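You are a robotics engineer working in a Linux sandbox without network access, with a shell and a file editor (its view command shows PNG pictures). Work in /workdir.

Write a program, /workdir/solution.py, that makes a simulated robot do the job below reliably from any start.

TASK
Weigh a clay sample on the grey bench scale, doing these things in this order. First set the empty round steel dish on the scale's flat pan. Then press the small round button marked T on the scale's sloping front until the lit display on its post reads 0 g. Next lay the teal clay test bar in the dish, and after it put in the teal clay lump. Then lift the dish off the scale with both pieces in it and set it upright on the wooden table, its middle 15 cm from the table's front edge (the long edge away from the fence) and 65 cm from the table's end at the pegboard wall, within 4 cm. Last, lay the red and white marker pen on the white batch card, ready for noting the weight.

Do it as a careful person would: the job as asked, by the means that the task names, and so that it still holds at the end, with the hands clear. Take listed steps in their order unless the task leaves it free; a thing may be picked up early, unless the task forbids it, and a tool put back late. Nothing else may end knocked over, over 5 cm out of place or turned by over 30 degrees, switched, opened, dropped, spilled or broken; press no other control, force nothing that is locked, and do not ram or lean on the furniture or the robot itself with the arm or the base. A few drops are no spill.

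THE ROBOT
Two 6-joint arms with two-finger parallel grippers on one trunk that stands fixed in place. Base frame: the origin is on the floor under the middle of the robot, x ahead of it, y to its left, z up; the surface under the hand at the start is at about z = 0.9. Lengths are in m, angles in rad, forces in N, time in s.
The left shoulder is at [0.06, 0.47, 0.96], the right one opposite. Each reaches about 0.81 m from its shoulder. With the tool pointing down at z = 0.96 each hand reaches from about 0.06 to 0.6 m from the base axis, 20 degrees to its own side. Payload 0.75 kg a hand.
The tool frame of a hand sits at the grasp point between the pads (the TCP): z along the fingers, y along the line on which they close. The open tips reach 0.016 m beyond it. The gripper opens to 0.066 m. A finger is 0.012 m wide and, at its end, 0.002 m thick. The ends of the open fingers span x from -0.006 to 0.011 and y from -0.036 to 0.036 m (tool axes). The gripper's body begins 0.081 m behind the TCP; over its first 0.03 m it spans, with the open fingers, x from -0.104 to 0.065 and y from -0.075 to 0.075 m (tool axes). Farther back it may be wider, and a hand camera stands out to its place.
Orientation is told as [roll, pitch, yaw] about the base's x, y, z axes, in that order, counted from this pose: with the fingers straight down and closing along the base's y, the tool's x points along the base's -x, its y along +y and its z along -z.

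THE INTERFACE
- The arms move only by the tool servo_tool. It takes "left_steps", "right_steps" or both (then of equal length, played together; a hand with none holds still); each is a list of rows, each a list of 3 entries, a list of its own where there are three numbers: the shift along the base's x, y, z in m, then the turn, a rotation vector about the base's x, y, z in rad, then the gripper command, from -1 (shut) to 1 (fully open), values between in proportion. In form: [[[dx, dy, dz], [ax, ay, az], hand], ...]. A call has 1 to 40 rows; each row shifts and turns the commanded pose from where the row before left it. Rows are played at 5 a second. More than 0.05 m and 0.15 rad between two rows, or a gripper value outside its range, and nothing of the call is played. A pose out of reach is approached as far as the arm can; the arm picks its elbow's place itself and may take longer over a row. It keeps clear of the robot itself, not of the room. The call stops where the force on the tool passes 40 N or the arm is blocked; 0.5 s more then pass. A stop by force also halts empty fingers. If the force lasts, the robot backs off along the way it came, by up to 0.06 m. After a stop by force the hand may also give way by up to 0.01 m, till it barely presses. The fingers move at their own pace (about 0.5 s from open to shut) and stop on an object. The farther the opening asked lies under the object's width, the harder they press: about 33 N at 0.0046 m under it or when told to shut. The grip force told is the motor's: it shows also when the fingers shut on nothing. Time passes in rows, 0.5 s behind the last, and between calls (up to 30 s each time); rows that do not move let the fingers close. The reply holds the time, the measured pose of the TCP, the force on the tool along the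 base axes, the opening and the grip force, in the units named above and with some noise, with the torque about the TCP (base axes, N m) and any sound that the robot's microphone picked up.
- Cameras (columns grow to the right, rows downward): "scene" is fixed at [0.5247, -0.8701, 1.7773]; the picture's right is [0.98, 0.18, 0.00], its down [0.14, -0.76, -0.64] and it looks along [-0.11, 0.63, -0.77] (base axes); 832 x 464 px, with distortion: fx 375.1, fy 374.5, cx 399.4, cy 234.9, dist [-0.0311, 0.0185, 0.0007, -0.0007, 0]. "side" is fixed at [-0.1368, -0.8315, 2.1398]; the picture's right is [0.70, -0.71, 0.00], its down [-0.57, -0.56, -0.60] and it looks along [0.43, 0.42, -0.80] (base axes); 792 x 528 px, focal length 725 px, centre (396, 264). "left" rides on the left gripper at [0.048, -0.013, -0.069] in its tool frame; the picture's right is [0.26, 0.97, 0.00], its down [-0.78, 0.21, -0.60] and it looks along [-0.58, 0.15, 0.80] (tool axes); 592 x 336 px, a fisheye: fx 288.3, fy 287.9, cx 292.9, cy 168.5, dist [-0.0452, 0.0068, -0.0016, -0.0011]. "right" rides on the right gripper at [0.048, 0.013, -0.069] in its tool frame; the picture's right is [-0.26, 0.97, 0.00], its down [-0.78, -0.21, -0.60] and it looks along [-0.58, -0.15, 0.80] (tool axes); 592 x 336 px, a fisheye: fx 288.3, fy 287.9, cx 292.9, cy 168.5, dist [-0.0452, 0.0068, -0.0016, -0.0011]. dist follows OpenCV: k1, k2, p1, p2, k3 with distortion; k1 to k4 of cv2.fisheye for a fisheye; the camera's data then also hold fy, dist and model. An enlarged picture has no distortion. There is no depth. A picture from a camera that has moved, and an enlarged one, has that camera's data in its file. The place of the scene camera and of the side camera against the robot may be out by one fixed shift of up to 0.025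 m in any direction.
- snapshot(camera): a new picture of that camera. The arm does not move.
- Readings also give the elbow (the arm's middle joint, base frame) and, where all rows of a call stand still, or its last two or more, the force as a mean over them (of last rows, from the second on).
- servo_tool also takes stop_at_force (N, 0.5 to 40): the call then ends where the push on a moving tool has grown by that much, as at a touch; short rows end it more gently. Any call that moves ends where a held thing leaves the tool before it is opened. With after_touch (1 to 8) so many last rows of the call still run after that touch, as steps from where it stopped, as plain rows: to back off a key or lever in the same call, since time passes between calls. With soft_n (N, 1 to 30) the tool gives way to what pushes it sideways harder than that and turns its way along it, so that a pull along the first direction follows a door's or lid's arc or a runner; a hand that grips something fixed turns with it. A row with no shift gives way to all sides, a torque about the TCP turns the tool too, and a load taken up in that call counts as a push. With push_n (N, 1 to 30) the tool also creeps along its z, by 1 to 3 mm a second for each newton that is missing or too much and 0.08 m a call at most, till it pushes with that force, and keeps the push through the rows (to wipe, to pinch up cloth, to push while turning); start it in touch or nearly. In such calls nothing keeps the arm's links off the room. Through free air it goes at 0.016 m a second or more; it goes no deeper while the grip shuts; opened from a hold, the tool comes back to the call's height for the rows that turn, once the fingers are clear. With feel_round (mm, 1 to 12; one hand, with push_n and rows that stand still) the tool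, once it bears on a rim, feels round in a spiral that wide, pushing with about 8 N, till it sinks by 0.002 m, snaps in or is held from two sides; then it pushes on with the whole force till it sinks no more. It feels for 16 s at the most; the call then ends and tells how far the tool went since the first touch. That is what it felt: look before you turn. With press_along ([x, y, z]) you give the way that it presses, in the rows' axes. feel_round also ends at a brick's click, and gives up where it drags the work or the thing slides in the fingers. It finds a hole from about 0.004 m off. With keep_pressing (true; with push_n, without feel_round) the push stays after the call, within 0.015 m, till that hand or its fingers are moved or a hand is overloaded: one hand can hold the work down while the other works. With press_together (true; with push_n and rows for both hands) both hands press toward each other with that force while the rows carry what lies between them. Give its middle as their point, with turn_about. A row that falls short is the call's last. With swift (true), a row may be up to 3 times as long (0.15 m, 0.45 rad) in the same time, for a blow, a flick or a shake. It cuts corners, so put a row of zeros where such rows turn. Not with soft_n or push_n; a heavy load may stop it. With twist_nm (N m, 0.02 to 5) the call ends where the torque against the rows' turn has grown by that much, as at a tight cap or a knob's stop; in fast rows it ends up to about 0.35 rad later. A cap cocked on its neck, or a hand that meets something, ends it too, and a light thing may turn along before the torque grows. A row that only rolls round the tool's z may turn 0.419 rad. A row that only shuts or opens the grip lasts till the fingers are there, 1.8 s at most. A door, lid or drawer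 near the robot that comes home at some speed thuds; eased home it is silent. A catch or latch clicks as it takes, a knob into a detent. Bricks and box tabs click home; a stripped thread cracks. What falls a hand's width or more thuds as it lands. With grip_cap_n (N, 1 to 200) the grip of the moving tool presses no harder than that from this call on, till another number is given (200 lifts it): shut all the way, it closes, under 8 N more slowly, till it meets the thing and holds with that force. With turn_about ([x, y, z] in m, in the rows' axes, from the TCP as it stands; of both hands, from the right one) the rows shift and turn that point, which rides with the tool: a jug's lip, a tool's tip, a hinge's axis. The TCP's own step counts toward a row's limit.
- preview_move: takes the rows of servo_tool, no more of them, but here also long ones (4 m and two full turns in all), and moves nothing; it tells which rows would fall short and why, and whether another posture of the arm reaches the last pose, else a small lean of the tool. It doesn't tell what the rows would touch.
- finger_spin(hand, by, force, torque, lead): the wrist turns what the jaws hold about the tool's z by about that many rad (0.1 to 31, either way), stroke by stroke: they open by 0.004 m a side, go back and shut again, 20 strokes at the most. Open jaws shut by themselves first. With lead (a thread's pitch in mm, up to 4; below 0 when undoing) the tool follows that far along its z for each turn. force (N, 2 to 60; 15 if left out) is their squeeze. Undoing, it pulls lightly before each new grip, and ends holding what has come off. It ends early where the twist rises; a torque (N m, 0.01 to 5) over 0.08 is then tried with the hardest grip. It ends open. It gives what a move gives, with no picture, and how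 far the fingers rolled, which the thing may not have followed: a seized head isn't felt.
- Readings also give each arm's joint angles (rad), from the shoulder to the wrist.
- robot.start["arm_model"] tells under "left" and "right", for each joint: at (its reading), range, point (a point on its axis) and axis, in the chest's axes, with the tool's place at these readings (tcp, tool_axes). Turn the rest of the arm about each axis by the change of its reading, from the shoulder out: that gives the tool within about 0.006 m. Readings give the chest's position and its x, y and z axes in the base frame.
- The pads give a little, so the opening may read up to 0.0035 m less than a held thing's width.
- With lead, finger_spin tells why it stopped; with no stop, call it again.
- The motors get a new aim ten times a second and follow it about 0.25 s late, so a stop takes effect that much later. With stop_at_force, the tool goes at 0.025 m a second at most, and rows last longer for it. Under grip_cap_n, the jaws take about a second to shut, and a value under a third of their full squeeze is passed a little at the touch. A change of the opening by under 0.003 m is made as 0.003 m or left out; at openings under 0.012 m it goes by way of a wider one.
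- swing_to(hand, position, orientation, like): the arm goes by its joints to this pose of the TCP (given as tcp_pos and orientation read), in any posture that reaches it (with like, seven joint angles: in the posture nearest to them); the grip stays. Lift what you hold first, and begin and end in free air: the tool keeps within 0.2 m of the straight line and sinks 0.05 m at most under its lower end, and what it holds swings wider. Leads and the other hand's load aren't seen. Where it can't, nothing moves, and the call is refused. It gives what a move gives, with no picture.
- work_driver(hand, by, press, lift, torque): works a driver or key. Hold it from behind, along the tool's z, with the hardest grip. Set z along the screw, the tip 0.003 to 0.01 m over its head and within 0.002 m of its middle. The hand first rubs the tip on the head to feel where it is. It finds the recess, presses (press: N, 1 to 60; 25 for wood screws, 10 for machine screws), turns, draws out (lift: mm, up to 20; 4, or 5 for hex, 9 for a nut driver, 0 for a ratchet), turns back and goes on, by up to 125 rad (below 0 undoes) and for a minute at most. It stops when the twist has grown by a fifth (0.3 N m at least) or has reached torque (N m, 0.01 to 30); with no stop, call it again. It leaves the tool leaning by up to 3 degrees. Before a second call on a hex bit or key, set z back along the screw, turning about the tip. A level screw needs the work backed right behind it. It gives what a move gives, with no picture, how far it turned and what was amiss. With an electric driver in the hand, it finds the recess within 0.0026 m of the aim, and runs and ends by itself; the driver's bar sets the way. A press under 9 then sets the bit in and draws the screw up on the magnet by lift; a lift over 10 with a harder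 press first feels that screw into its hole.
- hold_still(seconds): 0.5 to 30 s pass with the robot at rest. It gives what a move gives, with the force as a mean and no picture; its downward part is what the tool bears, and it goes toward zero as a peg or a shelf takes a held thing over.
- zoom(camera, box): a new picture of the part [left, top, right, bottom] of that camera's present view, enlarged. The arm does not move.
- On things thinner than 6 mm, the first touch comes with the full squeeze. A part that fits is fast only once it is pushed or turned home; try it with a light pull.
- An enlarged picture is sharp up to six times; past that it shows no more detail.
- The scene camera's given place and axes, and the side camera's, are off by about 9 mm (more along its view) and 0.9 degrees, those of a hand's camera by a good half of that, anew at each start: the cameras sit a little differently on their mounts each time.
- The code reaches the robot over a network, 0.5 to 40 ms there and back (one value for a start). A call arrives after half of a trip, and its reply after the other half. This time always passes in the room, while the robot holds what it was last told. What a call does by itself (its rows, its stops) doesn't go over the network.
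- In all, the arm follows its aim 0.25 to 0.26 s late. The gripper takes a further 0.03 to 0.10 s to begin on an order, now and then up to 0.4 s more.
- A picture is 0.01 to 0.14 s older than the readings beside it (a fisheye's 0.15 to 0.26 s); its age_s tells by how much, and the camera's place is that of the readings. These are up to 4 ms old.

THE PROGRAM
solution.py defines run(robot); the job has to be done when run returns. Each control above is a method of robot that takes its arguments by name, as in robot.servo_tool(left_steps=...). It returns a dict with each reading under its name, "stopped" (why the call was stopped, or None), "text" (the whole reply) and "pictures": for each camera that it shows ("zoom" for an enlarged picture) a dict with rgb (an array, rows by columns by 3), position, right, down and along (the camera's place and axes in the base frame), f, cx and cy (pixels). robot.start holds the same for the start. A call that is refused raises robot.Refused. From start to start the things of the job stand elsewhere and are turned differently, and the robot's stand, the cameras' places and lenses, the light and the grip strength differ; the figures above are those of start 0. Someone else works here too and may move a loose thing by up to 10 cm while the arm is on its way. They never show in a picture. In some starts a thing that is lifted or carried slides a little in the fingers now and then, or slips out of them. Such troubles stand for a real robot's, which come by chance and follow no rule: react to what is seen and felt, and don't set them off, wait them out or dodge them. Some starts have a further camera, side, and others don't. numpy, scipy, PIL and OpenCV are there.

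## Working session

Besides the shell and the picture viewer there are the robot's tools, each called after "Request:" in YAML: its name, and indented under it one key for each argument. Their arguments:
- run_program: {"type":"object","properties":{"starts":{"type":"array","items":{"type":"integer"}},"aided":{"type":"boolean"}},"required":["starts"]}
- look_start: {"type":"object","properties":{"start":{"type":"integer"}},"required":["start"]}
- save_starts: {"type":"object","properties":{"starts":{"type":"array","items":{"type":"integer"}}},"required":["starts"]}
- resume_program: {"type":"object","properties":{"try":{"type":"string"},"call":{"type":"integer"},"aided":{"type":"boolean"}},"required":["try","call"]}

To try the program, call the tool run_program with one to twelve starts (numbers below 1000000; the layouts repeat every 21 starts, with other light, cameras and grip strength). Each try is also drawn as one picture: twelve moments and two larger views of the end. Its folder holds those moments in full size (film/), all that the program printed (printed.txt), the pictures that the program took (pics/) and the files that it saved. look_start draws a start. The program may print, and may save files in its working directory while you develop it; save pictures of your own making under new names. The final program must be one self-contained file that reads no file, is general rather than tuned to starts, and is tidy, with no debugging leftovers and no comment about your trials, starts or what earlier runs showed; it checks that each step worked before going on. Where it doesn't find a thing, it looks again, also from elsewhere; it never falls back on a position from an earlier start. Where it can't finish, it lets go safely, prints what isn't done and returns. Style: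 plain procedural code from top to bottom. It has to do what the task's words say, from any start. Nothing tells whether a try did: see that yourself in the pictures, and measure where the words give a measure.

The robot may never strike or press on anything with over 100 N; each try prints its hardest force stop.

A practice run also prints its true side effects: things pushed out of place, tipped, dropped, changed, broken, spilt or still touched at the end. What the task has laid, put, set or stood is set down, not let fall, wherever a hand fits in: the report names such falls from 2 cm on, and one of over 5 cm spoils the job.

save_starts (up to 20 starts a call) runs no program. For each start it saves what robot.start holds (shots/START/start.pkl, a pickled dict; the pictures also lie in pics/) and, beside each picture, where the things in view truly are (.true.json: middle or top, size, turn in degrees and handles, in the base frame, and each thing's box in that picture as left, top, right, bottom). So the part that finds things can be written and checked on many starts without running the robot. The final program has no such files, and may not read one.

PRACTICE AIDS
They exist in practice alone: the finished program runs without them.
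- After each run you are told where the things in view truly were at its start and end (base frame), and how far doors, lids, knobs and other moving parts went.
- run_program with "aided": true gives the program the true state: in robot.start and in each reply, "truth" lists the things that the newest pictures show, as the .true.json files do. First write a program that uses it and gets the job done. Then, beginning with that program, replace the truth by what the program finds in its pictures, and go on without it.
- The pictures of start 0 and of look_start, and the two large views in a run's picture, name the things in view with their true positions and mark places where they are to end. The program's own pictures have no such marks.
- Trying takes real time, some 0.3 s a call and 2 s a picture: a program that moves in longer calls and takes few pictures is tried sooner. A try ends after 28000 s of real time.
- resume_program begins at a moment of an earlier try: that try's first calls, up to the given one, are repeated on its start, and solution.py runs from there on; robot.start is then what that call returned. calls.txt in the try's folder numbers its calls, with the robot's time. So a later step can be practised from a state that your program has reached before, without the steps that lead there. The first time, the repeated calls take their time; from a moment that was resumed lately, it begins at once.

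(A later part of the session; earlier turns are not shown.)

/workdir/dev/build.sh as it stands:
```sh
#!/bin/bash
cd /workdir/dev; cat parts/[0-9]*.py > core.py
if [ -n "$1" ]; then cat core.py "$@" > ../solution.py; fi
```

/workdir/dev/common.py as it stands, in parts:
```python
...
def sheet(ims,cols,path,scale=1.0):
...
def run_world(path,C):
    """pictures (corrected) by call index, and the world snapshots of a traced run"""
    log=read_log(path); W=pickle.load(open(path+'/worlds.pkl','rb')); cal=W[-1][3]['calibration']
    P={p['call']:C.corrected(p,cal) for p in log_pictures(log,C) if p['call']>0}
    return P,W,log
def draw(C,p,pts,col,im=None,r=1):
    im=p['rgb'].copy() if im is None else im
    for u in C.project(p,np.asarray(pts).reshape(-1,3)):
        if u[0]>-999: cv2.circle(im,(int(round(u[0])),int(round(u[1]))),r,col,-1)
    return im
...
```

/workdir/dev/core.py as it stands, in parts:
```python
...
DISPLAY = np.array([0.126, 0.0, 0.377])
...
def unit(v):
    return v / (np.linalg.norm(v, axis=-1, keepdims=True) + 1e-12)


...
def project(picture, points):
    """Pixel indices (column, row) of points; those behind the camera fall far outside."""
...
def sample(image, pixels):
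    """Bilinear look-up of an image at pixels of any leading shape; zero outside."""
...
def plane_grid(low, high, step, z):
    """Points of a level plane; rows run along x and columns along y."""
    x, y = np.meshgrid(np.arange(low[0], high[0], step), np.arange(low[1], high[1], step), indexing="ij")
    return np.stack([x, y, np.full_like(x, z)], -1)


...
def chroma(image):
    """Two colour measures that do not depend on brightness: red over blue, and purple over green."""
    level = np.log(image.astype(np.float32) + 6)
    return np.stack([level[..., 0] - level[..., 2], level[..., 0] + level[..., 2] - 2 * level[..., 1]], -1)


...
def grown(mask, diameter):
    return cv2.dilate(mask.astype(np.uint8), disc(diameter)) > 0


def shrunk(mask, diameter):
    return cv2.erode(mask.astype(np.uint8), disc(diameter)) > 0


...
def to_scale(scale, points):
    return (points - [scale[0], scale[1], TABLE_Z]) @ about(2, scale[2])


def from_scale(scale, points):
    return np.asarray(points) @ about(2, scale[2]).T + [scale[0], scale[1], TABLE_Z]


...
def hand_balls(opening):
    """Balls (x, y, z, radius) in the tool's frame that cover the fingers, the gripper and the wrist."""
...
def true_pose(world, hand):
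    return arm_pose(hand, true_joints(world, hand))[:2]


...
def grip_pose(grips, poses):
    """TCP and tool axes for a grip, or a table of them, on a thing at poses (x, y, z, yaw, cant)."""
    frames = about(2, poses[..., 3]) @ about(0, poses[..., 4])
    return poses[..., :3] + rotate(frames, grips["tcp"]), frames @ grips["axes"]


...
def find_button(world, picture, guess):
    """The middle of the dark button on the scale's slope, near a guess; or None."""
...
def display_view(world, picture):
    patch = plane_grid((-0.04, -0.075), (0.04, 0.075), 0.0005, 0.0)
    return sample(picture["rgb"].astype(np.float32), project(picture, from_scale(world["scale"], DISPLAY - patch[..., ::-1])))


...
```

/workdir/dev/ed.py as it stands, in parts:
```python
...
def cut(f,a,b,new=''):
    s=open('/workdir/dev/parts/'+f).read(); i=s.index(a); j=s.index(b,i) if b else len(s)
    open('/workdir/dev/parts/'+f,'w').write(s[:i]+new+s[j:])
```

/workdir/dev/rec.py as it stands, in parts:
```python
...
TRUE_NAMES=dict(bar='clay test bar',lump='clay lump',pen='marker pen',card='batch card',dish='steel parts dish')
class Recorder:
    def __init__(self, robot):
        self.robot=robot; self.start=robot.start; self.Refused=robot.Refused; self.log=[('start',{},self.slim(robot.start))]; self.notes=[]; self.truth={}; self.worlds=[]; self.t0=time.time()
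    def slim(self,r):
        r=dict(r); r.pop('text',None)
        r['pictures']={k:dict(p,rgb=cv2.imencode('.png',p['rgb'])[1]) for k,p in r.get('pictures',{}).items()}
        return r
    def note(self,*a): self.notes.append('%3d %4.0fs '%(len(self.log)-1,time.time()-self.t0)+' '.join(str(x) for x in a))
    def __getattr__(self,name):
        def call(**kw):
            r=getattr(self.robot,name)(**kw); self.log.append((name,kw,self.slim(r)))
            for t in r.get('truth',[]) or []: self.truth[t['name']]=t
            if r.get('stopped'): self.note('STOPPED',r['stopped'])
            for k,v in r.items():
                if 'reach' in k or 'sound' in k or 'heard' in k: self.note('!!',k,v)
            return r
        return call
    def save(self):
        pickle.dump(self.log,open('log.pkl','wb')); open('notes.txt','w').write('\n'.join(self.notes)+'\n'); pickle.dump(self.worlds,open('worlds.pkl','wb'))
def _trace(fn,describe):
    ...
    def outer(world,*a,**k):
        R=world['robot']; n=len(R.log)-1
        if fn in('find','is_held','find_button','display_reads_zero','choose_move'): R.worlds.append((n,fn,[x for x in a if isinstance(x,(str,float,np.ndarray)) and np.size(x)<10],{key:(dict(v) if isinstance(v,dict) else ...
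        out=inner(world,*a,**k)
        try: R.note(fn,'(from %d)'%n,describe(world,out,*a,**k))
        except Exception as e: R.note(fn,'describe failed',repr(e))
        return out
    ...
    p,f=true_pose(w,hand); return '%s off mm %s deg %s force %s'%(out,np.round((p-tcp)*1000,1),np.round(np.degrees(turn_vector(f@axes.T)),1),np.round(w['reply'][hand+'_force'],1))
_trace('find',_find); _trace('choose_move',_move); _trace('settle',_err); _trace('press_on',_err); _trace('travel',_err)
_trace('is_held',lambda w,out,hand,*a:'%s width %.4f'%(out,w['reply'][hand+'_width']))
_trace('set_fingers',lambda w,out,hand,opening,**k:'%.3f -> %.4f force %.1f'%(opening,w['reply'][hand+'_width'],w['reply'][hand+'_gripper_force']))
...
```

```bash
cd /workdir/dev; cat parts/85_act.py parts/90_job.py; cat common.py sh.py mkexp.py elib.py
```

```text
# ---------------------------------------------------------------- taking, carrying and setting down

BASE = {"bar": "dish", "lump": "dish", "pen": "card"}


def seen_shift(world, hand, name):
    """Looks at a thing again; gives its small shift (x, y, z, yaw, cant), or None if it is not there any more."""
    before = world[name]
    if not find(world, name, [snapshot(world, hand)], before, 0.035):
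        return None
    shift = np.r_[world[name][:3] - before[:3], 0, 0]
    if name in ("bar", "pen"):
        shift[3] = (world[name][3] - before[3] + np.pi / 2) % np.pi - np.pi / 2
    return shift if np.linalg.norm(shift[:3]) < 0.02 and abs(shift[3]) < 0.2 else None


def lift(world, hand):
    tcp, axes = true_pose(world, hand)
    vertical(world, hand, tcp, axes, [0.015, 0.03, 0.045, RISE])
    settle(world, hand, raised(hand, tcp, axes, RISE), axes, 0.008, 2)


def take(world, hand, name, grip, origin):
    """Grips a thing, once a look from above has shown it still there; gives its pose, or None."""
    tcp, axes = grip_pose(grip, origin)
    open_fingers(world, hand, HANDLING[name]["take"])
    shift = seen_shift(world, hand, name) if travel(world, hand, raised(hand, tcp, axes, RISE), axes) else None
    if shift is None or not reach(world, hand, *grip_pose(grip, origin + shift))[1]:
        return None
    tcp, axes = grip_pose(grip, origin + shift)
    blocked = (settle(world, hand, raised(hand, tcp, axes, 0.045), axes) or vertical(world, hand, tcp, axes, [0.03, 0.012])
               or settle(world, hand, tcp, axes, 0.0015, 3))
    if not blocked and np.linalg.norm(true_pose(world, hand)[0] - tcp) < 0.009:
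        set_fingers(world, hand, 0.0, grip_cap_n=HANDLING[name]["squeeze"])
        if has_load(world, hand):
            return origin + shift
        set_fingers(world, hand, HANDLING[name]["take"], grip_cap_n=200)
    lift(world, hand)
    world[name] = None
    return None


def has_moved(world, name):
    """Whether the fixed cameras show a thing at a new place, which is then noted."""
    before, pictures = world[name], fixed_pictures(world)
    if not find(world, name, pictures, before, 0.01) and find(world, name, pictures, before):
        if np.linalg.norm(world[name][:2] - before[:2]) > 0.015:
            return True
    world[name] = world["last"][name] = before
    return False


def carry(world, hand, name, grip, target, find_targets):
    """Brings a held thing over a target, which follows what it is to lie on; gives that target, or None."""
    for _ in range(3):
        tcp, axes = grip_pose(grip, target)
        if not travel(world, hand, raised(hand, tcp, axes, RISE), axes, name == "dish"):
            return None
        if find_targets is None or name not in BASE or not has_moved(world, BASE[name]):
            return target
        targets, cost = find_targets(world)
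        cost = cost + grip_costs(world, hand, {key: value[None] for key, value in grip.items()}, targets, "release")[:, 0]
        if np.isinf(cost).all():
            return None
        target = targets[cost.argmin()]
    return None


def touch_down(world, hand, name, way):
    """Lowers a held thing along a direction till it rests."""
    for _ in range(5):
        before = true_pose(world, hand)[0]
        stopped = press_on(world, hand, way, HANDLING[name]["push"])
        if stopped or np.linalg.norm(true_pose(world, hand)[0] - before) < 0.002:
            return


def set_down(world, hand, name, grip, target):
    """Lowers a held thing on its target; if it meets something on the way, it is lifted again."""
    tcp, axes = grip_pose(grip, target)
    if not settle(world, hand, raised(hand, tcp, axes, 0.04), axes):
        touch_down(world, hand, name, tcp - true_pose(world, hand)[0])
        if true_pose(world, hand)[0][2] - tcp[2] < HANDLING[name]["slide"]:
            return True
    vertical(world, hand, tcp, axes, [RISE])
    return False


def let_go(world, hand, name):
    opening = max(world["reply"][hand + "_width"] + 0.01, HANDLING[name]["release"] * (name in ("dish", "pen")))
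    set_fingers(world, hand, min(opening, OPEN), grip_cap_n=200)
    world["load"][hand] = None


def move(world, name, find_targets):
    """One go at moving a thing to the best of its targets, or else back, with a look at where it has ended."""
    plan = choose_move(world, name, *find_targets(world))
    if plan is None:
        world[name] = None
        return
    hand, grip, origin, target = plan
    park(world, other(hand))
    origin = take(world, hand, name, grip, origin)
    if origin is None:
        return
    cargo = {thing: (world[thing][:3] - origin[:3]) @ about(2, origin[3]) for thing in with_contents(world, name)}
    world.update(dict.fromkeys(cargo))
    world["load"][hand] = grip["release"]
    lift(world, hand)
    for place, find_places in ((target, find_targets), (origin, None)):
        place = carry(world, hand, name, grip, place, find_places)
        if not has_load(world, hand) or (place is not None and set_down(world, hand, name, grip, place)):
            break
    else:
        touch_down(world, hand, name, -UP)
    tcp, axes = true_pose(world, hand)
    for thing, place in cargo.items():
        world["last"][thing] = tcp + axes @ grip["axes"].T @ (place - grip["tcp"])
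    let_go(world, hand, name)
    lift(world, hand)
    open_fingers(world, hand, OPEN)
    picture = snapshot(world, hand)
    for thing in cargo:
        find(world, thing, [picture], world["last"][thing], 0.04)


# ---------------------------------------------------------------- setting the scale to zero

def find_button(world, picture, guess):
    """The middle of the dark button on the scale's slope, near a guess; or None."""
    patch = plane_grid((-0.035, -0.035), (0.0355, 0.0355), 0.001, 0.0)
    grid = guess + patch @ (about(2, world["scale"][2]) @ about(1, -np.arcsin(BUTTON_AXIS[0]))).T
    radius, pixels = np.linalg.norm(patch, axis=-1), project(picture, grid)
    inside, around = (radius < 0.0085) * 1.0, ((radius > 0.0115) & (radius < 0.015)) * 1.0
    level = np.log(sample(picture["rgb"].astype(np.float32), pixels).mean(-1) + 10)
    score = cv2.filter2D(level, -1, around / around.sum() - inside / inside.sum())
    score *= (radius < 0.02) & shrunk(sample(clear_of_robot(world, picture), pixels) > 0.5, 25)
    return grid[np.unravel_index(score.argmax(), score.shape)] if score.max() > 0.25 else None


def display_view(world, picture):
    patch = plane_grid((-0.04, -0.075), (0.04, 0.075), 0.0005, 0.0)
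    return sample(picture["rgb"].astype(np.float32), project(picture, from_scale(world["scale"], DISPLAY - patch[..., ::-1])))


def display_reads_zero(world, picture):
    return True


def press_button(world, hand, axes, force):
    """Presses T with the shut fingertips, once the hand camera has shown it."""
    button, way = from_scale(world["scale"], BUTTON), axes[:, 2]
    open_fingers(world, hand, OPEN)
    if travel(world, hand, button - axes @ FINGER_TIP - 0.055 * way, axes):
        button = find_button(world, snapshot(world, hand), button)
        if button is not None:
            tcp = button - axes @ FINGER_TIP
            set_fingers(world, hand, 0.0)
            if not settle(world, hand, tcp - 0.025 * way, axes) and not settle(world, hand, tcp - 0.012 * way, axes, 0.0015):
                press_on(world, hand, way, force)
            settle(world, hand, tcp - 0.055 * way, axes, 0.008, 2)
            open_fingers(world, hand, OPEN)


def tare(world):
    """Presses T, a little harder each time, till the display reads 0 g."""
    facing = about(2, world["scale"][2])
    axes = tool_axes(world["scale"][2], np.arcsin(BUTTON_AXIS[0]), YAWS)
    tcp = from_scale(world["scale"], BUTTON - 0.03 * BUTTON_AXIS) - axes @ FINGER_TIP
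    costs = {}
    for hand in SHOULDER:
        q, cost = posture_cost(world, hand, tcp, axes)
        costs[hand] = cost + 0.2 * np.abs(q[:, 5]) + gap_cost(arm_clearance(world, hand, q, hand_balls(OPEN)))
    hand = min(costs, key=lambda h: costs[h].min())
    park(world, other(hand))
    for force, aside in ((4, 0.0), (7, 0.3), (10, -0.3)):
        press_button(world, hand, axes[costs[hand].argmin()], force)
        pictures = look_at(world, hand, from_scale(world["scale"], DISPLAY), unit(facing @ [1, aside, 0]), 0.22)
        world["tared"] = any(display_reads_zero(world, picture) for picture in pictures)
        if world["tared"]:
            return


# ---------------------------------------------------------------- the job

def dish_on_pan(world):
    return bool(on_pan(world, world["dish"]))


def set_dish_on_pan(world):
    """Moves the dish, from hand to hand if need be, to a spot on the pan where it can be filled."""
    for _ in range(4):
        spots, costs = dish_spots(world)
        finish = pan_cost(world, spots, costs)
        to_go = dish_routes(costs, contents_cost(world), finish)
        if finish[0] < to_go[0, 0] + 3:
            return
        move(world, "dish", lambda _: dish_targets(spots, to_go))
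        if not locate(world, "dish"):
            return


def bar_in_dish(world):
    ends = posed(world["bar"], corners(HALF_SIZE["bar"]))
    return (np.linalg.norm(ends[:, :2] - world["dish"][:2], axis=1) < DISH_RIM).all()


def dish_at_goal(world):
    return np.linalg.norm(world["dish"] - goal_place(world)) < 0.027


def pen_on_card(world):
    offset = (world["pen"][:3] - world["card"][:3]) @ about(2, world["card"][3])
    return (np.abs(offset[:2]) < HALF_SIZE["card"][:2] - 0.01).all()


# Each aim: its words, the things to know the place of, its check and the work towards it.
DISH_ON_PAN = ("set the dish on the pan", ["dish"], dish_on_pan, set_dish_on_pan)
ZERO = ("set the display to 0 g", [], lambda world: world["tared"], tare)
BAR = ("lay the bar in the dish", ["dish", "bar"], bar_in_dish, lambda world: move(world, "bar", bar_targets))
LUMP = ("put the lump in the dish", ["dish", "lump"], lambda world: in_dish(world, "lump"),
        lambda world: move(world, "lump", lump_targets))
DISH_AT_GOAL = ("set the dish at its place on the table", ["dish"], dish_at_goal,
                lambda world: move(world, "dish", goal_targets))
PEN = ("lay the pen on the card", ["pen", "card"], pen_on_card, lambda world: move(world, "pen", pen_targets))
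WEIGHING, CLEARING = [DISH_ON_PAN, ZERO, BAR, LUMP], [BAR, LUMP, DISH_AT_GOAL, PEN]


def work_through(world, aims):
    """Works on the first aim that is not met, till all are; gives the aims from the one that it had to give up."""
    goes = [0] * len(aims)
    while True:
        for k, (_, things, is_met, work) in enumerate(aims):
            if not all(locate(world, name) for name in things):
                return aims[k:]
            if not is_met(world):
                break
        else:
            return []
        goes[k] += 1
        if goes[k] > 7:
            return aims[k:]
        work(world)


def look_again(world):
    """With the hands clear, forgets the place of whatever the fixed cameras do not show there."""
    park(world, SHOULDER)
    pictures = fixed_pictures(world)
    for name in ("dish", "pen", "card"):
        find(world, name, pictures, world[name], 0.01)


def do_job(world):
    """Gives the aims that are not met."""
    if not look_round(world):
        return WEIGHING + CLEARING[2:]
    left = work_through(world, WEIGHING)
    if left:
        return left + CLEARING[2:]
    left = work_through(world, CLEARING)
    if left:
        return left
    look_again(world)
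    return work_through(world, CLEARING)


def run(robot):
    world = dict(dict.fromkeys(THINGS), robot=robot, reply=robot.start, calibration=np.zeros(len(CALIBRATION_SPREAD)),
                 opening=dict.fromkeys(SHOULDER, OPEN), load=dict.fromkeys(SHOULDER), last={}, wood={}, tared=False)
    left = do_job(world)
    if "end" in world:
        park(world, SHOULDER)
    print("Not done: " + "; ".join(aim[0] for aim in left) + "." if left else "The job is done.")
import pickle, json, glob, numpy as np, cv2, os
def load(n):
    s=pickle.load(open(f'/workdir/shots/{n}/start.pkl','rb'))
    T={}
    for f in glob.glob(f'/workdir/shots/{n}/pics/*.true.json'):
        for t in json.load(open(f))['things']:
            T[t['name']]=t
    return s,T
def sheet(ims,cols,path,scale=1.0):
    h=max(i.shape[0] for i in ims); w=max(i.shape[1] for i in ims)
    rows=(len(ims)+cols-1)//cols
    S=np.zeros((rows*h,cols*w,3),np.uint8)
    for k,i in enumerate(ims):
        if i.ndim==2: i=np.dstack([i]*3)
        S[(k//cols)*h:(k//cols)*h+i.shape[0],(k%cols)*w:(k%cols)*w+i.shape[1]]=i
    if scale!=1: S=cv2.resize(S,None,fx=scale,fy=scale,interpolation=cv2.INTER_AREA)
    cv2.imwrite(path,S[:,:,::-1])
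def project(p,P):
    P=np.asarray(P,float); d=P-p['position']
    x=d@p['right']; y=d@p['down']; z=d@p['along']
    m=p.get('model'); fy=p.get('fy',p['f'])
    if m=='fisheye':
        r=np.hypot(x,y)+1e-12; th=np.arctan2(r,z); k=p['dist']
        td=th*(1+k[0]*th**2+k[1]*th**4+k[2]*th**6+k[3]*th**8)
        a,b=x/r*td,y/r*td
    else:
        a,b=x/z,y/z
        if m=='radial':
            k1,k2,p1,p2,k3=p['dist']; r2=a*a+b*b; g=1+k1*r2+k2*r2*r2+k3*r2**3
            a,b=a*g+2*p1*a*b+p2*(r2+2*a*a), b*g+p1*(r2+2*b*b)+2*p2*a*b
    return np.stack([p['cx']+p['f']*a,p['cy']+fy*b],-1)
def ortho(p,x0,x1,y0,y1,res,z=0.9):
    X,Y=np.meshgrid(np.arange(x0,x1,res),np.arange(y0,y1,res),indexing='ij')
    P=np.stack([X,Y,np.full_like(X,z)],-1); uv=(project(p,P)-0.5*0).astype(np.float32)
    ok=((P-p['position'])@p['along']>0.01)
    uv[~ok]=-10
    return cv2.remap(p['rgb'],uv[...,0],uv[...,1],cv2.INTER_LINEAR)
np.set_printoptions(precision=3,suppress=True,linewidth=200)
def read_log(path):
    log=pickle.load(open(path+'/log.pkl','rb'))
    for n,kw,r in log:
        for p in r['pictures'].values(): p['rgb']=cv2.imdecode(p['rgb'],1)
    return log
def log_pictures(log,C):
    out=[]; last=log[0][2]
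    for i,(n,kw,r) in enumerate(log):
        if 'left_joint angles' in r: last=r
        for k,p in r['pictures'].items():
            cam=kw['camera'] if k=='zoom' else k
            out.append(dict(p,camera=cam,told=(p['position'],C.camera_axes(p)),joints=C.read_joints(last,cam) if cam in C.SHOULDER else None,cache={},arms={h:C.read_joints(last,h) for h in C.SHOULDER},widths={h:last[h+'_width'] for h in C.SHOULDER},call=i,kind=n,reply=last,truth={t['name']:t for t in r.get('truth',[])}))
    return out
def offline_world(path,C):
    n=int(path.split('start')[1]); log=read_log(path); P=log_pictures(log,C); T=load(n%21)[1]; cal=pickle.load(open(path+'/cal.pkl','rb'))
    P=[C.corrected(p,cal) for p in P]
    w=dict(calibration=cal,scale=np.r_[T['bench scale pan']['top'][:2],0],dish=None,bar=None,lump=None,pen=None,card=None,clutter=[])
    S=[p for p in P if p['kind']=='snapshot']
    for p in S: C.table_wood(p,w['scale'],0.5 if p['camera'] in C.SHOULDER else 3)
    w['wood']={c:np.median([np.r_[p['cache']['wood']] for p in S if p['camera']==c and p['cache']['wood']],0) for c in {p['camera'] for p in S}}
    w['scale'],_=C.refine_scale([p for p in S if p['camera'] not in C.SHOULDER],w['scale'],0.008)
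    w['front'],w['end']=C.table_edges(w,S)
    return w,S,P,T
def run_world(path,C):
    """pictures (corrected) by call index, and the world snapshots of a traced run"""
    log=read_log(path); W=pickle.load(open(path+'/worlds.pkl','rb')); cal=W[-1][3]['calibration']
    P={p['call']:C.corrected(p,cal) for p in log_pictures(log,C) if p['call']>0}
    return P,W,log
def draw(C,p,pts,col,im=None,r=1):
    im=p['rgb'].copy() if im is None else im
    for u in C.project(p,np.asarray(pts).reshape(-1,3)):
        if u[0]>-999: cv2.circle(im,(int(round(u[0])),int(round(u[1]))),r,col,-1)
    return im
def dish_pts(C,b):
    a=np.linspace(0,2*np.pi,48); o=np.c_[np.cos(a),np.sin(a),0*a]
    return np.r_[b+C.DISH_RIM*o+[0,0,C.DISH_HEIGHT],b+0.065*o+[0,0,0.001]]
from common import *
import sys
log=read_log('/workdir/runs/'+sys.argv[1])
ims=[p['rgb'] for n,kw,r in log[1:] for k,p in r['pictures'].items() if k in sys.argv[2].split(',')]
idx=eval(sys.argv[3]) if len(sys.argv)>3 else range(len(ims))
cols=int(sys.argv[4]) if len(sys.argv)>4 else 2
w=1280//cols
print(len(ims)); sheet([cv2.resize(ims[i],(w,int(w*0.6)),interpolation=cv2.INTER_AREA) for i in idx],cols,'/workdir/view/a.png')
# usage: mkexp.py run_dir call body.py  -> solution.py with the world of that run restored
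import sys,pickle,base64,os
W=pickle.load(open('/workdir/runs/'+sys.argv[1]+'/worlds.pkl','rb')); call=int(sys.argv[2])
w=[x for x in W if x[0]<=call][-1][3]
log=pickle.load(open('/workdir/runs/'+sys.argv[1]+'/log.pkl','rb'))
for n,kw,r in log[:call+1]:
    for h in ('left','right'):
        if h+'_steps' in kw: w['opening'][h]=(kw[h+'_steps'][-1][2]+1)/2*0.066
open('_w.py','w').write('\nimport base64\nW0=pickle.loads(base64.b64decode(%r))\ndef restore(robot):\n    return dict(W0,robot=robot,reply=robot.start,fixed={c:None for c in W0["wood"] if c not in SHOULDER})\n'%base64.b64encode(pickle.dumps(w)).decode())
os.system('./build.sh rec.py _w.py '+sys.argv[3])

def show(world,h,tag):
    p,f=true_pose(world,h); r=world['reply']
    print(tag,'tcp',np.round(p*1e3,1),'F',np.round(r[h+'_force'],1),'w %.4f'%r[h+'_width'],'t %.1f'%r['t'],(r['stopped'] or '')[:40])
def tr(world,names,h=None):
    for n in names:
        t=world['robot'].truth.get(TRUE_NAMES[n])
        if t: print('  ',n,t['centre'],t['yaw'],t.get('tilt'),'' if h is None else 'in tool %s'%np.round((np.array(t['centre'])-true_pose(world,h)[0])@true_pose(world,h)[1]*1e3,1))
def zooms(world,point,r=0.1):
    for c in world['fixed']:
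        if world['fixed'][c] is None: world['fixed'][c]=snapshot(world,c)
        close_up(world,c,point,r)
```

```bash
cd /workdir/dev; cat ed.py; python - <<'E'
from ed import *
s=open('rec.py').read()
s=s.replace("if fn in('find','is_held','find_button','display_reads_zero','choose_move')","if fn in('find','find_button','display_reads_zero','choose_move')")
s=s.replace("_trace('press_on',_err); ","")
s=s.replace("_trace('is_held',lambda w,out,hand,*a:'%s width %.4f'%(out,w['reply'][hand+'_width']))",
"""_trace('press_on',lambda w,out,hand,way,force:'%s way %s push %s tcp %s force %s width %.4f'%(out,np.round(unit(way),2),force,true_pose(w,hand)[0],np.round(w['reply'][hand+'_force'],1),w['reply'][hand+'_width']))
_trace('has_moved',lambda w,out,name:(name,out)); _trace('set_down',lambda w,out,hand,name,grip,target:'%s z over %.4f'%(out,true_pose(w,hand)[0][2]-grip_pose(grip,target)[0][2]))
_trace('first_look',lambda w,out:(out,w['scale']))""")
s=s.replace("""        self.robot=robot; self.start=robot.start;""","""        if NO_SIDE: robot.start['pictures'].pop('side',None)
        self.robot=robot; self.start=robot.start;""")
s=s.replace("class Recorder:","NO_SIDE=False\nclass Recorder:")
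open('rec.py','w').write(s)
s=open('common.py').read()
s=s.replace("widths={h:last[h+'_width'] for h in C.SHOULDER}","balls={h:C.hand_balls(last[h+'_width']) for h in C.SHOULDER}")
open('common.py','w').write(s)
E
ls /workdir/runs | tail -30; cat /workdir/runs/012_start8/notes.txt | cut -c1-200 | sed -n 20,60p
```

```text
def sub(f,a,b,n=1):
    s=open('/workdir/dev/parts/'+f).read(); assert s.count(a)>=1,(f,a); 
    if n==1: assert s.count(a)==1,(f,a,s.count(a))
    open('/workdir/dev/parts/'+f,'w').write(s.replace(a,b))
def cut(f,a,b,new=''):
    s=open('/workdir/dev/parts/'+f).read(); i=s.index(a); j=s.index(b,i) if b else len(s)
    open('/workdir/dev/parts/'+f,'w').write(s[:i]+new+s[j:])
006_start14
006_start16
006_start17
006_start18
006_start19
006_start2
006_start6
006_start7
006_start8
006_start9
007_start0
008_start2
008_start8
009_start1
009_start12
009_start6
009_start8
010_start8
011_start22
011_start33
011_start6
011_start8
012_start2
012_start8
013_start8
014_start8
015_start8
016_start2
017_start8
018_start2
 55  136s find (from 55) dish [0.553  0.2632 0.9   ] err mm [ 7.  -5.8] TRUE [0.546, 0.269, 0.921] yaw -113.0 tilt 0
 55  138s find (from 55) bar [ 0.5199 -0.3021  0.9125  1.5296] err mm [-0.1 -6.1] yaw -2 TRUE [0.52, -0.296, 0.912] yaw -90.0 tilt 0
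 55  139s find (from 55) lump [ 0.4596 -0.3017  0.914  -0.2042] err mm [ 1.6 -8.7] yaw 14 TRUE [0.458, -0.293, 0.909] yaw -26.0 tilt 22
 55  142s find (from 55) pen [ 0.5593 -0.435   0.909   4.7607] err mm [ 0.3 -6. ] yaw -0 TRUE [0.559, -0.429, 0.909] yaw -87.0 tilt 0
 55  144s find (from 55) card [ 0.6774 -0.3441  0.901   1.2566] err mm [ 1.4 -7.1] yaw -1 TRUE [0.676, -0.337, 0.901] yaw 73.0 tilt 0
 55  144s look_round (from 0) scale [ 0.5128 -0.067  -0.016 ] front 0.23000000000000015 end 0.9840000000000014 clutter [[ 0.772  -0.51    0.0345  0.085 ]]
 55  150s choose_move (from 55) dish left tilt 37 roll 1 tcp [-0.0043  0.0697  0.0255] stretch 0.415/0.562 from [0.553  0.2632 0.9    1.8326 0.    ] to [ 0.4732 -0.0413  1.005   1.5708  0.    ]
 56  174s set_fingers (from 55) 0.030 -> 0.0300 force 0.1
 57  178s travel (from 56) True off mm [-2.7  2.7 -1.2] deg [-0.2  0.3 -0.3] force [-3.8  1.6  3.5]
 59  180s find (from 59) dish [0.5531 0.2627 0.9   ] err mm [ 7.1 -6.3] TRUE [0.546, 0.269, 0.921] yaw -113.0 tilt 0
 61  183s settle (from 59) None off mm [ 1.  -0.5  0.3] deg [-0.1 -0.1  0.1] force [2.3 0.  5.5]
 65  188s settle (from 62) None off mm [ 0.3 -1.9  3.8] deg [-0.4 -0.6 -0. ] force [-2.4 -0.5 15.8]
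 66  190s set_fingers (from 65) 0.000 -> 0.0059 force 32.8
 68  195s settle (from 67) None off mm [ 0.7 -1.2 -3.3] deg [ 0.5  1.  -0.1] force [  3.1   0.2 -10. ]
 68  195s is_held (from 68) True width 0.0031
 71  205s travel (from 68) True off mm [-2.7  0.4  3.2] deg [ 0.2 -0.2  0. ] force [ 2.6 -3.4  3.6]
 75  213s settle (from 71) None off mm [ 1.1 -0.9 -5.8] deg [ 0.3  0.4 -0. ] force [ 5.1 -8.4 -7.2]
 79  220s press_on (from 76) None off mm [-2.   0.3 21.9] deg [-0.7 -0.3  0. ] force [-13.2  16.  -12.1]
 80  221s set_fingers (from 79) 0.026 -> 0.0265 force 0.6
 82  228s settle (from 81) None off mm [ 0.9  0.2 -1. ] deg [0.2 0.1 0.1] force [ 8.1 -9.7  9.9]
 84  231s find (from 84) dish [ 0.4637 -0.0471  1.005 ] err mm [ 3.7 -4.1] TRUE [0.46, -0.043, 1.026] yaw -138.0 tilt 0
 85  245s travel (from 84) True off mm [ 4.3 -0.   8.4] deg [ 0.7 -0.5 -0.4] force [10.3 -0.4  8. ]
 86  251s travel (from 85) True off mm [ 0.7  0.2 -7.3] deg [-0.8  0.4 -0.7] force [-10.6 -10.9  -8.1]
 89  255s set_fingers (from 88) 0.066 -> 0.0659 force 0.1
 91  264s travel (from 89) True off mm [-1.2 -3.   1.7] deg [-0.5  0.3  0.1] force [3.3 4.5 4.8]
 94  268s set_fingers (from 93) 0.000 -> 0.0000 force 25.8
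 96  272s settle (from 94) None off mm [ 0.2  0.  -1. ] deg [0.2 0.  0.1] force [-1.7 -3.7  2.2]
100  278s !! heard click
102  283s press_on (from 97) None off mm [ 0.7  0.5 -1.7] deg [ 0.  -0.1 -0.1] force [-13.5  -8.1  13.4]
107  296s travel (from 105) True off mm [-1.8 -0.3 10.1] deg [-0.4  0.4 -2.4] force [-10.6 -15.3 -11.6]
109  301s choose_move (from 109) bar right tilt 27 roll 0 tcp [0.0002 0.     0.0094] stretch 0.483/0.570 from [ 0.5199 -0.3021  0.9125  1.5296  0.    ] to [ 0.4517 -0.0471  1.0195  1.5708  0.    ]
110  305s set_fingers (from 109) 0.050 -> 0.0499 force 0.0
113  316s travel (from 110) True off mm [-2.  -2.1  0.1] deg [-0.1  0.4 -0. ] force [20.2  2.   2.7]
115  318s find (from 115) bar [ 0.5204 -0.3033  0.9125  1.5122] err mm [ 0.4 -7.3] yaw -3 TRUE [0.52, -0.296, 0.912] yaw -90.0 tilt 0
119  323s settle (from 115) None off mm [-0.6 -0.2  0.6] deg [-0.  -0.2  0.1] force [-9.2 -1.8 -0.1]
121  326s settle (from 120) None off mm [-0.5  0.2 -0.9] deg [-0.   0.3 -0.4] force [ 1.8 -0.3  6.4]
122  328s set_fingers (from 121) 0.000 -> 0.0300 force 12.6
124  335s settle (from 123) None off mm [ 1.3 -0.2  0.6] deg [-0.   0.   0.2] force [ 9.8  1.4 -5.8]
124  335s is_held (from 124) True width 0.0300
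127  350s travel (from 124) True off mm [-1.6 -0.  -3.6] deg [-0.5  0.4 -0.1] force [-20.5 -17.8 -12.6]
129  353s find (from 129) dish None  TRUE [0.46, -0.043, 1.026] yaw -138.0 tilt 0
```

```bash
cd /workdir/dev; export OMP_NUM_THREADS=1 OPENBLAS_NUM_THREADS=1; ./build.sh; cat > t51.py <<'E'
from common import *
import core as C
ims=[]
for run,calls,btn in (('012_start8',(88,),93),('012_start2',(132,),137)):
    P,W,log=run_world('/workdir/runs/'+run,C)
    w=W[-1][3]
    print([ (k,p['camera']) for k,p in P.items() if calls[0]-3<k<calls[0]+25])
    for c in calls:
        v=C.display_view(w,P[c]); ims.append(cv2.resize(v.astype(np.uint8),(592,316))); ims.append(P[c]['rgb'])
    p=P[btn]; g=C.from_scale(w['scale'],C.BUTTON); b=C.find_button(w,p,g); print(g,b,None if b is None else C.to_scale(w['scale'],b))
    im=draw(C,p,g,(255,0,0)); 
    if b is not None: im=draw(C,p,b,(0,255,0),im)
    ims.append(im)
sheet(ims,3,'/workdir/view/a.png',0.8)
E
python t51.py
```

```text
[(88, 'right'), (93, 'right'), (104, 'right'), (109, 'right')]
[ 0.347 -0.124  0.966] [ 0.348 -0.129  0.967] [-0.163 -0.065  0.067]
[(132, 'right'), (137, 'right'), (148, 'right'), (154, 'right')]
[ 0.341 -0.276  0.966] [ 0.339 -0.277  0.965] [-0.167 -0.061  0.065]
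```

View /workdir/view/a.png

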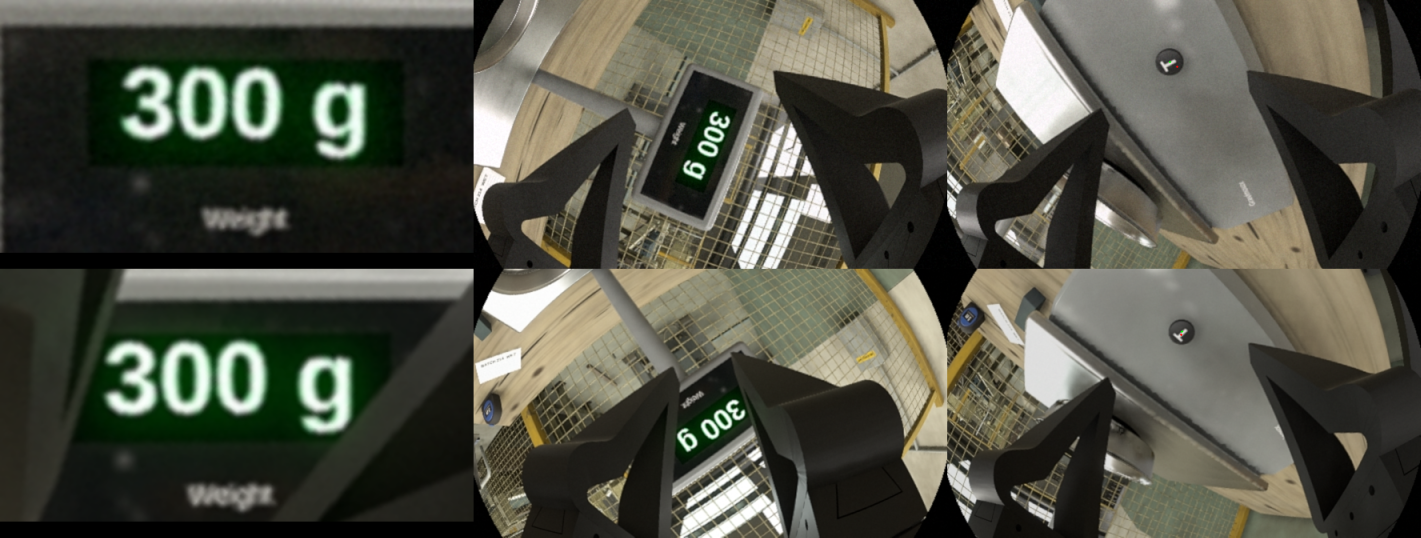

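```bash
cd /workdir/dev; export OMP_NUM_THREADS=1 OPENBLAS_NUM_THREADS=1; cat > t51.py <<'E'
from common import *
import core as C
ims=[]
for run,calls in (('012_start8',(104,109)),('012_start2',(148,154))):
    P,W,log=run_world('/workdir/runs/'+run,C)
    w=W[-1][3]
    for c in calls:
        v=C.display_view(w,P[c]); ims.append(cv2.resize(v.astype(np.uint8),(592,316))); ims.append(P[c]['rgb'])
sheet(ims,4,'/workdir/view/a.png',0.6)
E
python t51.py
```

```text
(no output)
```

View /workdir/view/a.png

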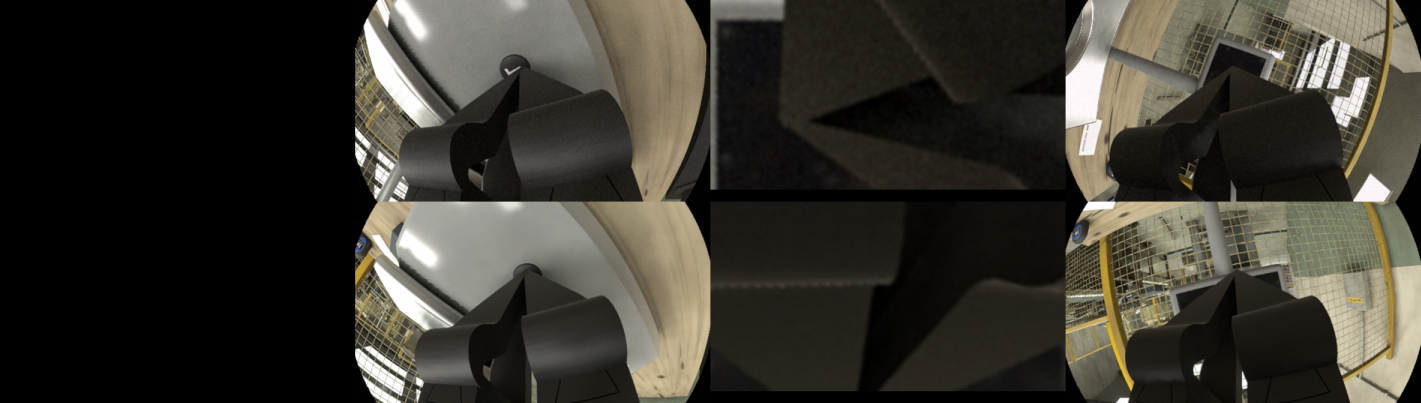

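```bash
cd /workdir/dev; export OMP_NUM_THREADS=1 OPENBLAS_NUM_THREADS=1; python - <<'E'
from ed import *
cut('85_act.py','def display_view','def press_button','''def largest_outline(mask):
    contours, _ = cv2.findContours(mask.astype(np.uint8), cv2.RETR_EXTERNAL, cv2.CHAIN_APPROX_NONE)
    return max(contours, key=cv2.contourArea, default=np.zeros((1, 1, 2), np.int32))


def display_reads_zero(world, picture):
    """Whether the whole green window is in view and shows two signs, the first a ring with one tall hole."""
    step = 0.0005
    patch = plane_grid((-0.04, -0.075), (0.04, 0.075), step, 0.0)
    view = sample(picture["rgb"], project(picture, from_scale(world["scale"], DISPLAY - patch[..., ::-1])))
    left, top, width, height = cv2.boundingRect(largest_outline(shrunk(grown(chroma(view)[..., 1] < -1, 9), 9)))
    level = view[top:top + height, left:left + width].mean(-1)
    if width * step < 0.085:
        return False
    _, labels, stats, _ = cv2.connectedComponentsWithStats((level > 0.6 * level.max()).astype(np.uint8))
    signs = [k for k in np.argsort(stats[:, 0]) if k > 0 and stats[k, 3] * step > 0.012]
    if len(signs) != 2:
        return False
    ring = labels == signs[0]
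    hole = cv2.fillPoly(np.zeros(ring.shape, np.uint8), [largest_outline(ring)], 1) & ~ring
    wide, tall = stats[signs[0], 2:4]
    return bool(wide < 0.9 * tall and cv2.boundingRect(largest_outline(hole))[3] > 0.45 * tall)


''')
E
./build.sh; cat > t51.py <<'E'
from common import *
import core as C
ims=[]
for run,calls in (('012_start8',(88,109)),('012_start2',(132,154))):
    P,W,log=run_world('/workdir/runs/'+run,C)
    w=W[-1][3]
    for c in calls:
        picture=P[c]
        patch = C.plane_grid((-0.04, -0.075), (0.04, 0.075), 0.0005, 0.0)
        view = C.sample(picture["rgb"], C.project(picture, C.from_scale(w["scale"], C.DISPLAY - patch[..., ::-1])))
        m=C.shrunk(C.grown(C.chroma(view)[..., 1] < -1, 9), 9)
        print(cv2.boundingRect(C.largest_outline(m)),C.display_reads_zero(w,picture), view[50,65],view[60,245],C.chroma(view)[50,65])
        ims+= [view,m.astype(np.uint8)*255]
sheet(ims,4,'/workdir/view/a.png',1)
E
python t51.py; ./build.sh rec.py
```

```text
(55, 34, 201, 74) False [ 1 23  3] [ 2 23  2] [-0.251 -2.591]
(182, 70, 1, 1) False [39 37 28] [25 24 20] [ 0.28  -0.189]
(47, 31, 201, 83) False [11 36 10] [ 6 21  6] [ 0.061 -1.87 ]
(0, 0, 1, 1) False [32 30 24] [16 14 11] [ 0.236 -0.128]
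```

View /workdir/view/a.png

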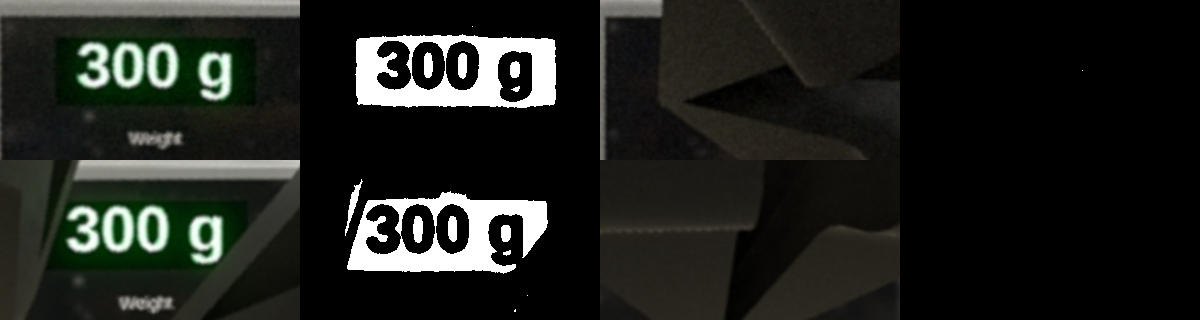

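Request:
run_program:
  starts: [0,8,4,7]
  aided: true

```text
start 0: the program ran to its end; ended at 482 s after 229 calls; force stops 4, the hardest at 40 N; side effects: clay lump was dropped, not set down; clay lump was let fall 15 cm into its place; picture: runs/019_start0/film.png
truly, at the start (base frame, m): steel parts dish middle [0.535, 0.077, 0.921], turned -141.0 degrees; bench scale pan top [0.479, -0.26, 1.005], turned -90.0 degrees; bench scale tare button middle [0.315, -0.32, 0.964], slid to -0.0 (shut 0.0, open 0.002); clay test bar middle [0.602, -0.519, 0.912], turned 53.0 degrees; clay lump middle [0.362, -0.608, 0.909], turned -121.0 degrees; marker pen middle [0.551, -0.62, 0.909], turned 166.0 degrees; batch card middle [0.693, -0.532, 0.901], turned 83.0 degrees; bench scale middle [0.459, -0.26, 1.11], turned -90.0 degrees
truly, at the end (base frame, m): steel parts dish middle [0.484, -0.247, 1.026], turned -164.0 degrees; bench scale pan top [0.479, -0.26, 1.005], turned -90.0 degrees; bench scale tare button middle [0.315, -0.32, 0.964], slid to -0.0 (shut 0.0, open 0.002); clay test bar middle [0.495, -0.246, 1.031], turned 89.0 degrees; clay lump middle [0.388, -0.235, 1.014], turned -138.0 degrees; side table top [0.635, -0.12, 0.9], turned -90.0 degrees; marker pen middle [0.551, -0.62, 0.909], turned 166.0 degrees; batch card middle [0.693, -0.532, 0.901], turned 83.0 degrees; bench scale middle [0.459, -0.26, 1.11], turned -90.0 degrees
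truly, parts that move: bench scale tare button slides from 0 (shut) to 2 (open) mm: -0 at the start, -0 to 2 on the way, -0 at the end
Not done: put the lump in the dish; set the dish at its place on the table; lay the pen on the card.

start 8: the program ran to its end; ended at 754 s after 403 calls; force stops 12, the hardest at 45 N; side effects: none; picture: runs/019_start8/film.png
truly, at the start (base frame, m): steel parts dish middle [0.546, 0.269, 0.921], turned -113.0 degrees; bench scale pan top [0.51, -0.066, 1.005], turned -90.0 degrees; bench scale tare button middle [0.346, -0.126, 0.964], slid to -0.0 (shut 0.0, open 0.002); clay test bar middle [0.52, -0.296, 0.912], turned -90.0 degrees; clay lump middle [0.458, -0.293, 0.909], turned -26.0 degrees; marker pen middle [0.559, -0.429, 0.909], turned -87.0 degrees; batch card middle [0.676, -0.337, 0.901], turned 73.0 degrees; bench scale middle [0.49, -0.066, 1.11], turned -90.0 degrees
truly, at the end (base frame, m): steel parts dish middle [0.378, 0.337, 0.921], turned -72.0 degrees; bench scale pan top [0.51, -0.066, 1.005], turned -90.0 degrees; bench scale tare button middle [0.346, -0.126, 0.964], slid to -0.0 (shut 0.0, open 0.002); clay test bar middle [0.379, 0.347, 0.926], turned -33.0 degrees; clay lump middle [0.366, 0.303, 0.923], turned -113.0 degrees; marker pen middle [0.677, -0.338, 0.912], turned -122.0 degrees; batch card middle [0.676, -0.337, 0.901], turned 73.0 degrees
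truly, parts that move: bench scale tare button slides from 0 (shut) to 2 (open) mm: -0 at the start, -0 to 2 on the way, -0 at the end
The job is done.

start 4: the program ran to its end; ended at 678 s after 406 calls; force stops 0; side effects: none; picture: runs/019_start4/film.png
truly, at the start (base frame, m): steel parts dish middle [0.734, 0.309, 0.921], turned 155.0 degrees; bench scale pan top [0.671, -0.06, 1.005], turned -90.0 degrees; bench scale tare button middle [0.507, -0.12, 0.964], slid to -0.0 (shut 0.0, open 0.002); clay test bar middle [0.668, -0.298, 0.912], turned 164.0 degrees; clay lump middle [0.525, -0.34, 0.909], turned 64.0 degrees; side table top [0.635, 0.08, 0.9], turned -90.0 degrees; marker pen middle [0.59, -0.515, 0.909], turned 19.0 degrees; batch card middle [0.806, -0.381, 0.901], turned 27.0 degrees; bench scale middle [0.651, -0.06, 1.11], turned -90.0 degrees
truly, at the end (base frame, m): steel parts dish middle [0.632, -0.13, 1.026], turned 102.0 degrees; bench scale pan top [0.671, -0.06, 1.005], turned -90.0 degrees; bench scale tare button middle [0.508, -0.12, 0.964], slid to -0.0 (shut 0.0, open 0.002); clay test bar middle [0.668, -0.298, 0.912], turned 164.0 degrees; clay lump middle [0.525, -0.34, 0.909], turned 64.0 degrees; side table top [0.635, 0.08, 0.9], turned -90.0 degrees; marker pen middle [0.59, -0.515, 0.909], turned 19.0 degrees; batch card middle [0.806, -0.381, 0.901], turned 27.0 degrees
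truly, parts that move: bench scale tare button slides from 0 (shut) to 2 (open) mm: -0 at the start, -0 to 2 on the way, -0 at the end
Not done: set the display to 0 g; lay the bar in the dish; put the lump in the dish; set the dish at its place on the table; lay the pen on the card.

start 7: the program ran to its end; ended at 855 s after 454 calls; force stops 27, the hardest at 40 N; side effects: none; picture: runs/019_start7/film.png
truly, at the start (base frame, m): steel parts dish middle [0.744, 0.254, 0.921], turned -81.0 degrees; bench scale pan top [0.614, -0.01, 1.005], turned -90.0 degrees; bench scale tare button middle [0.45, -0.07, 0.964], slid to -0.0 (shut 0.0, open 0.002); clay test bar middle [0.585, -0.237, 0.912], turned -107.0 degrees; clay lump middle [0.487, -0.372, 0.909], turned 180.0 degrees; marker pen middle [0.587, -0.465, 0.909], turned 1.0 degrees; batch card middle [0.771, -0.359, 0.901], turned 140.0 degrees; bench scale middle [0.594, -0.01, 1.11], turned -90.0 degrees
truly, at the end (base frame, m): steel parts dish middle [0.369, 0.288, 0.921], turned -156.0 degrees; bench scale pan top [0.614, -0.01, 1.005], turned -90.0 degrees; bench scale tare button middle [0.45, -0.07, 0.964], slid to -0.0 (shut 0.0, open 0.002); clay test bar middle [0.373, 0.288, 0.926], turned -171.0 degrees; clay lump middle [0.359, 0.323, 0.923], turned 155.0 degrees; marker pen middle [0.759, -0.347, 0.911], turned 6.0 degrees; batch card middle [0.77, -0.355, 0.901], turned 140.0 degrees
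truly, parts that move: bench scale tare button slides from 0 (shut) to 2 (open) mm: -0 at the start, -0 to 2 on the way, -0 at the end
The job is done.
```

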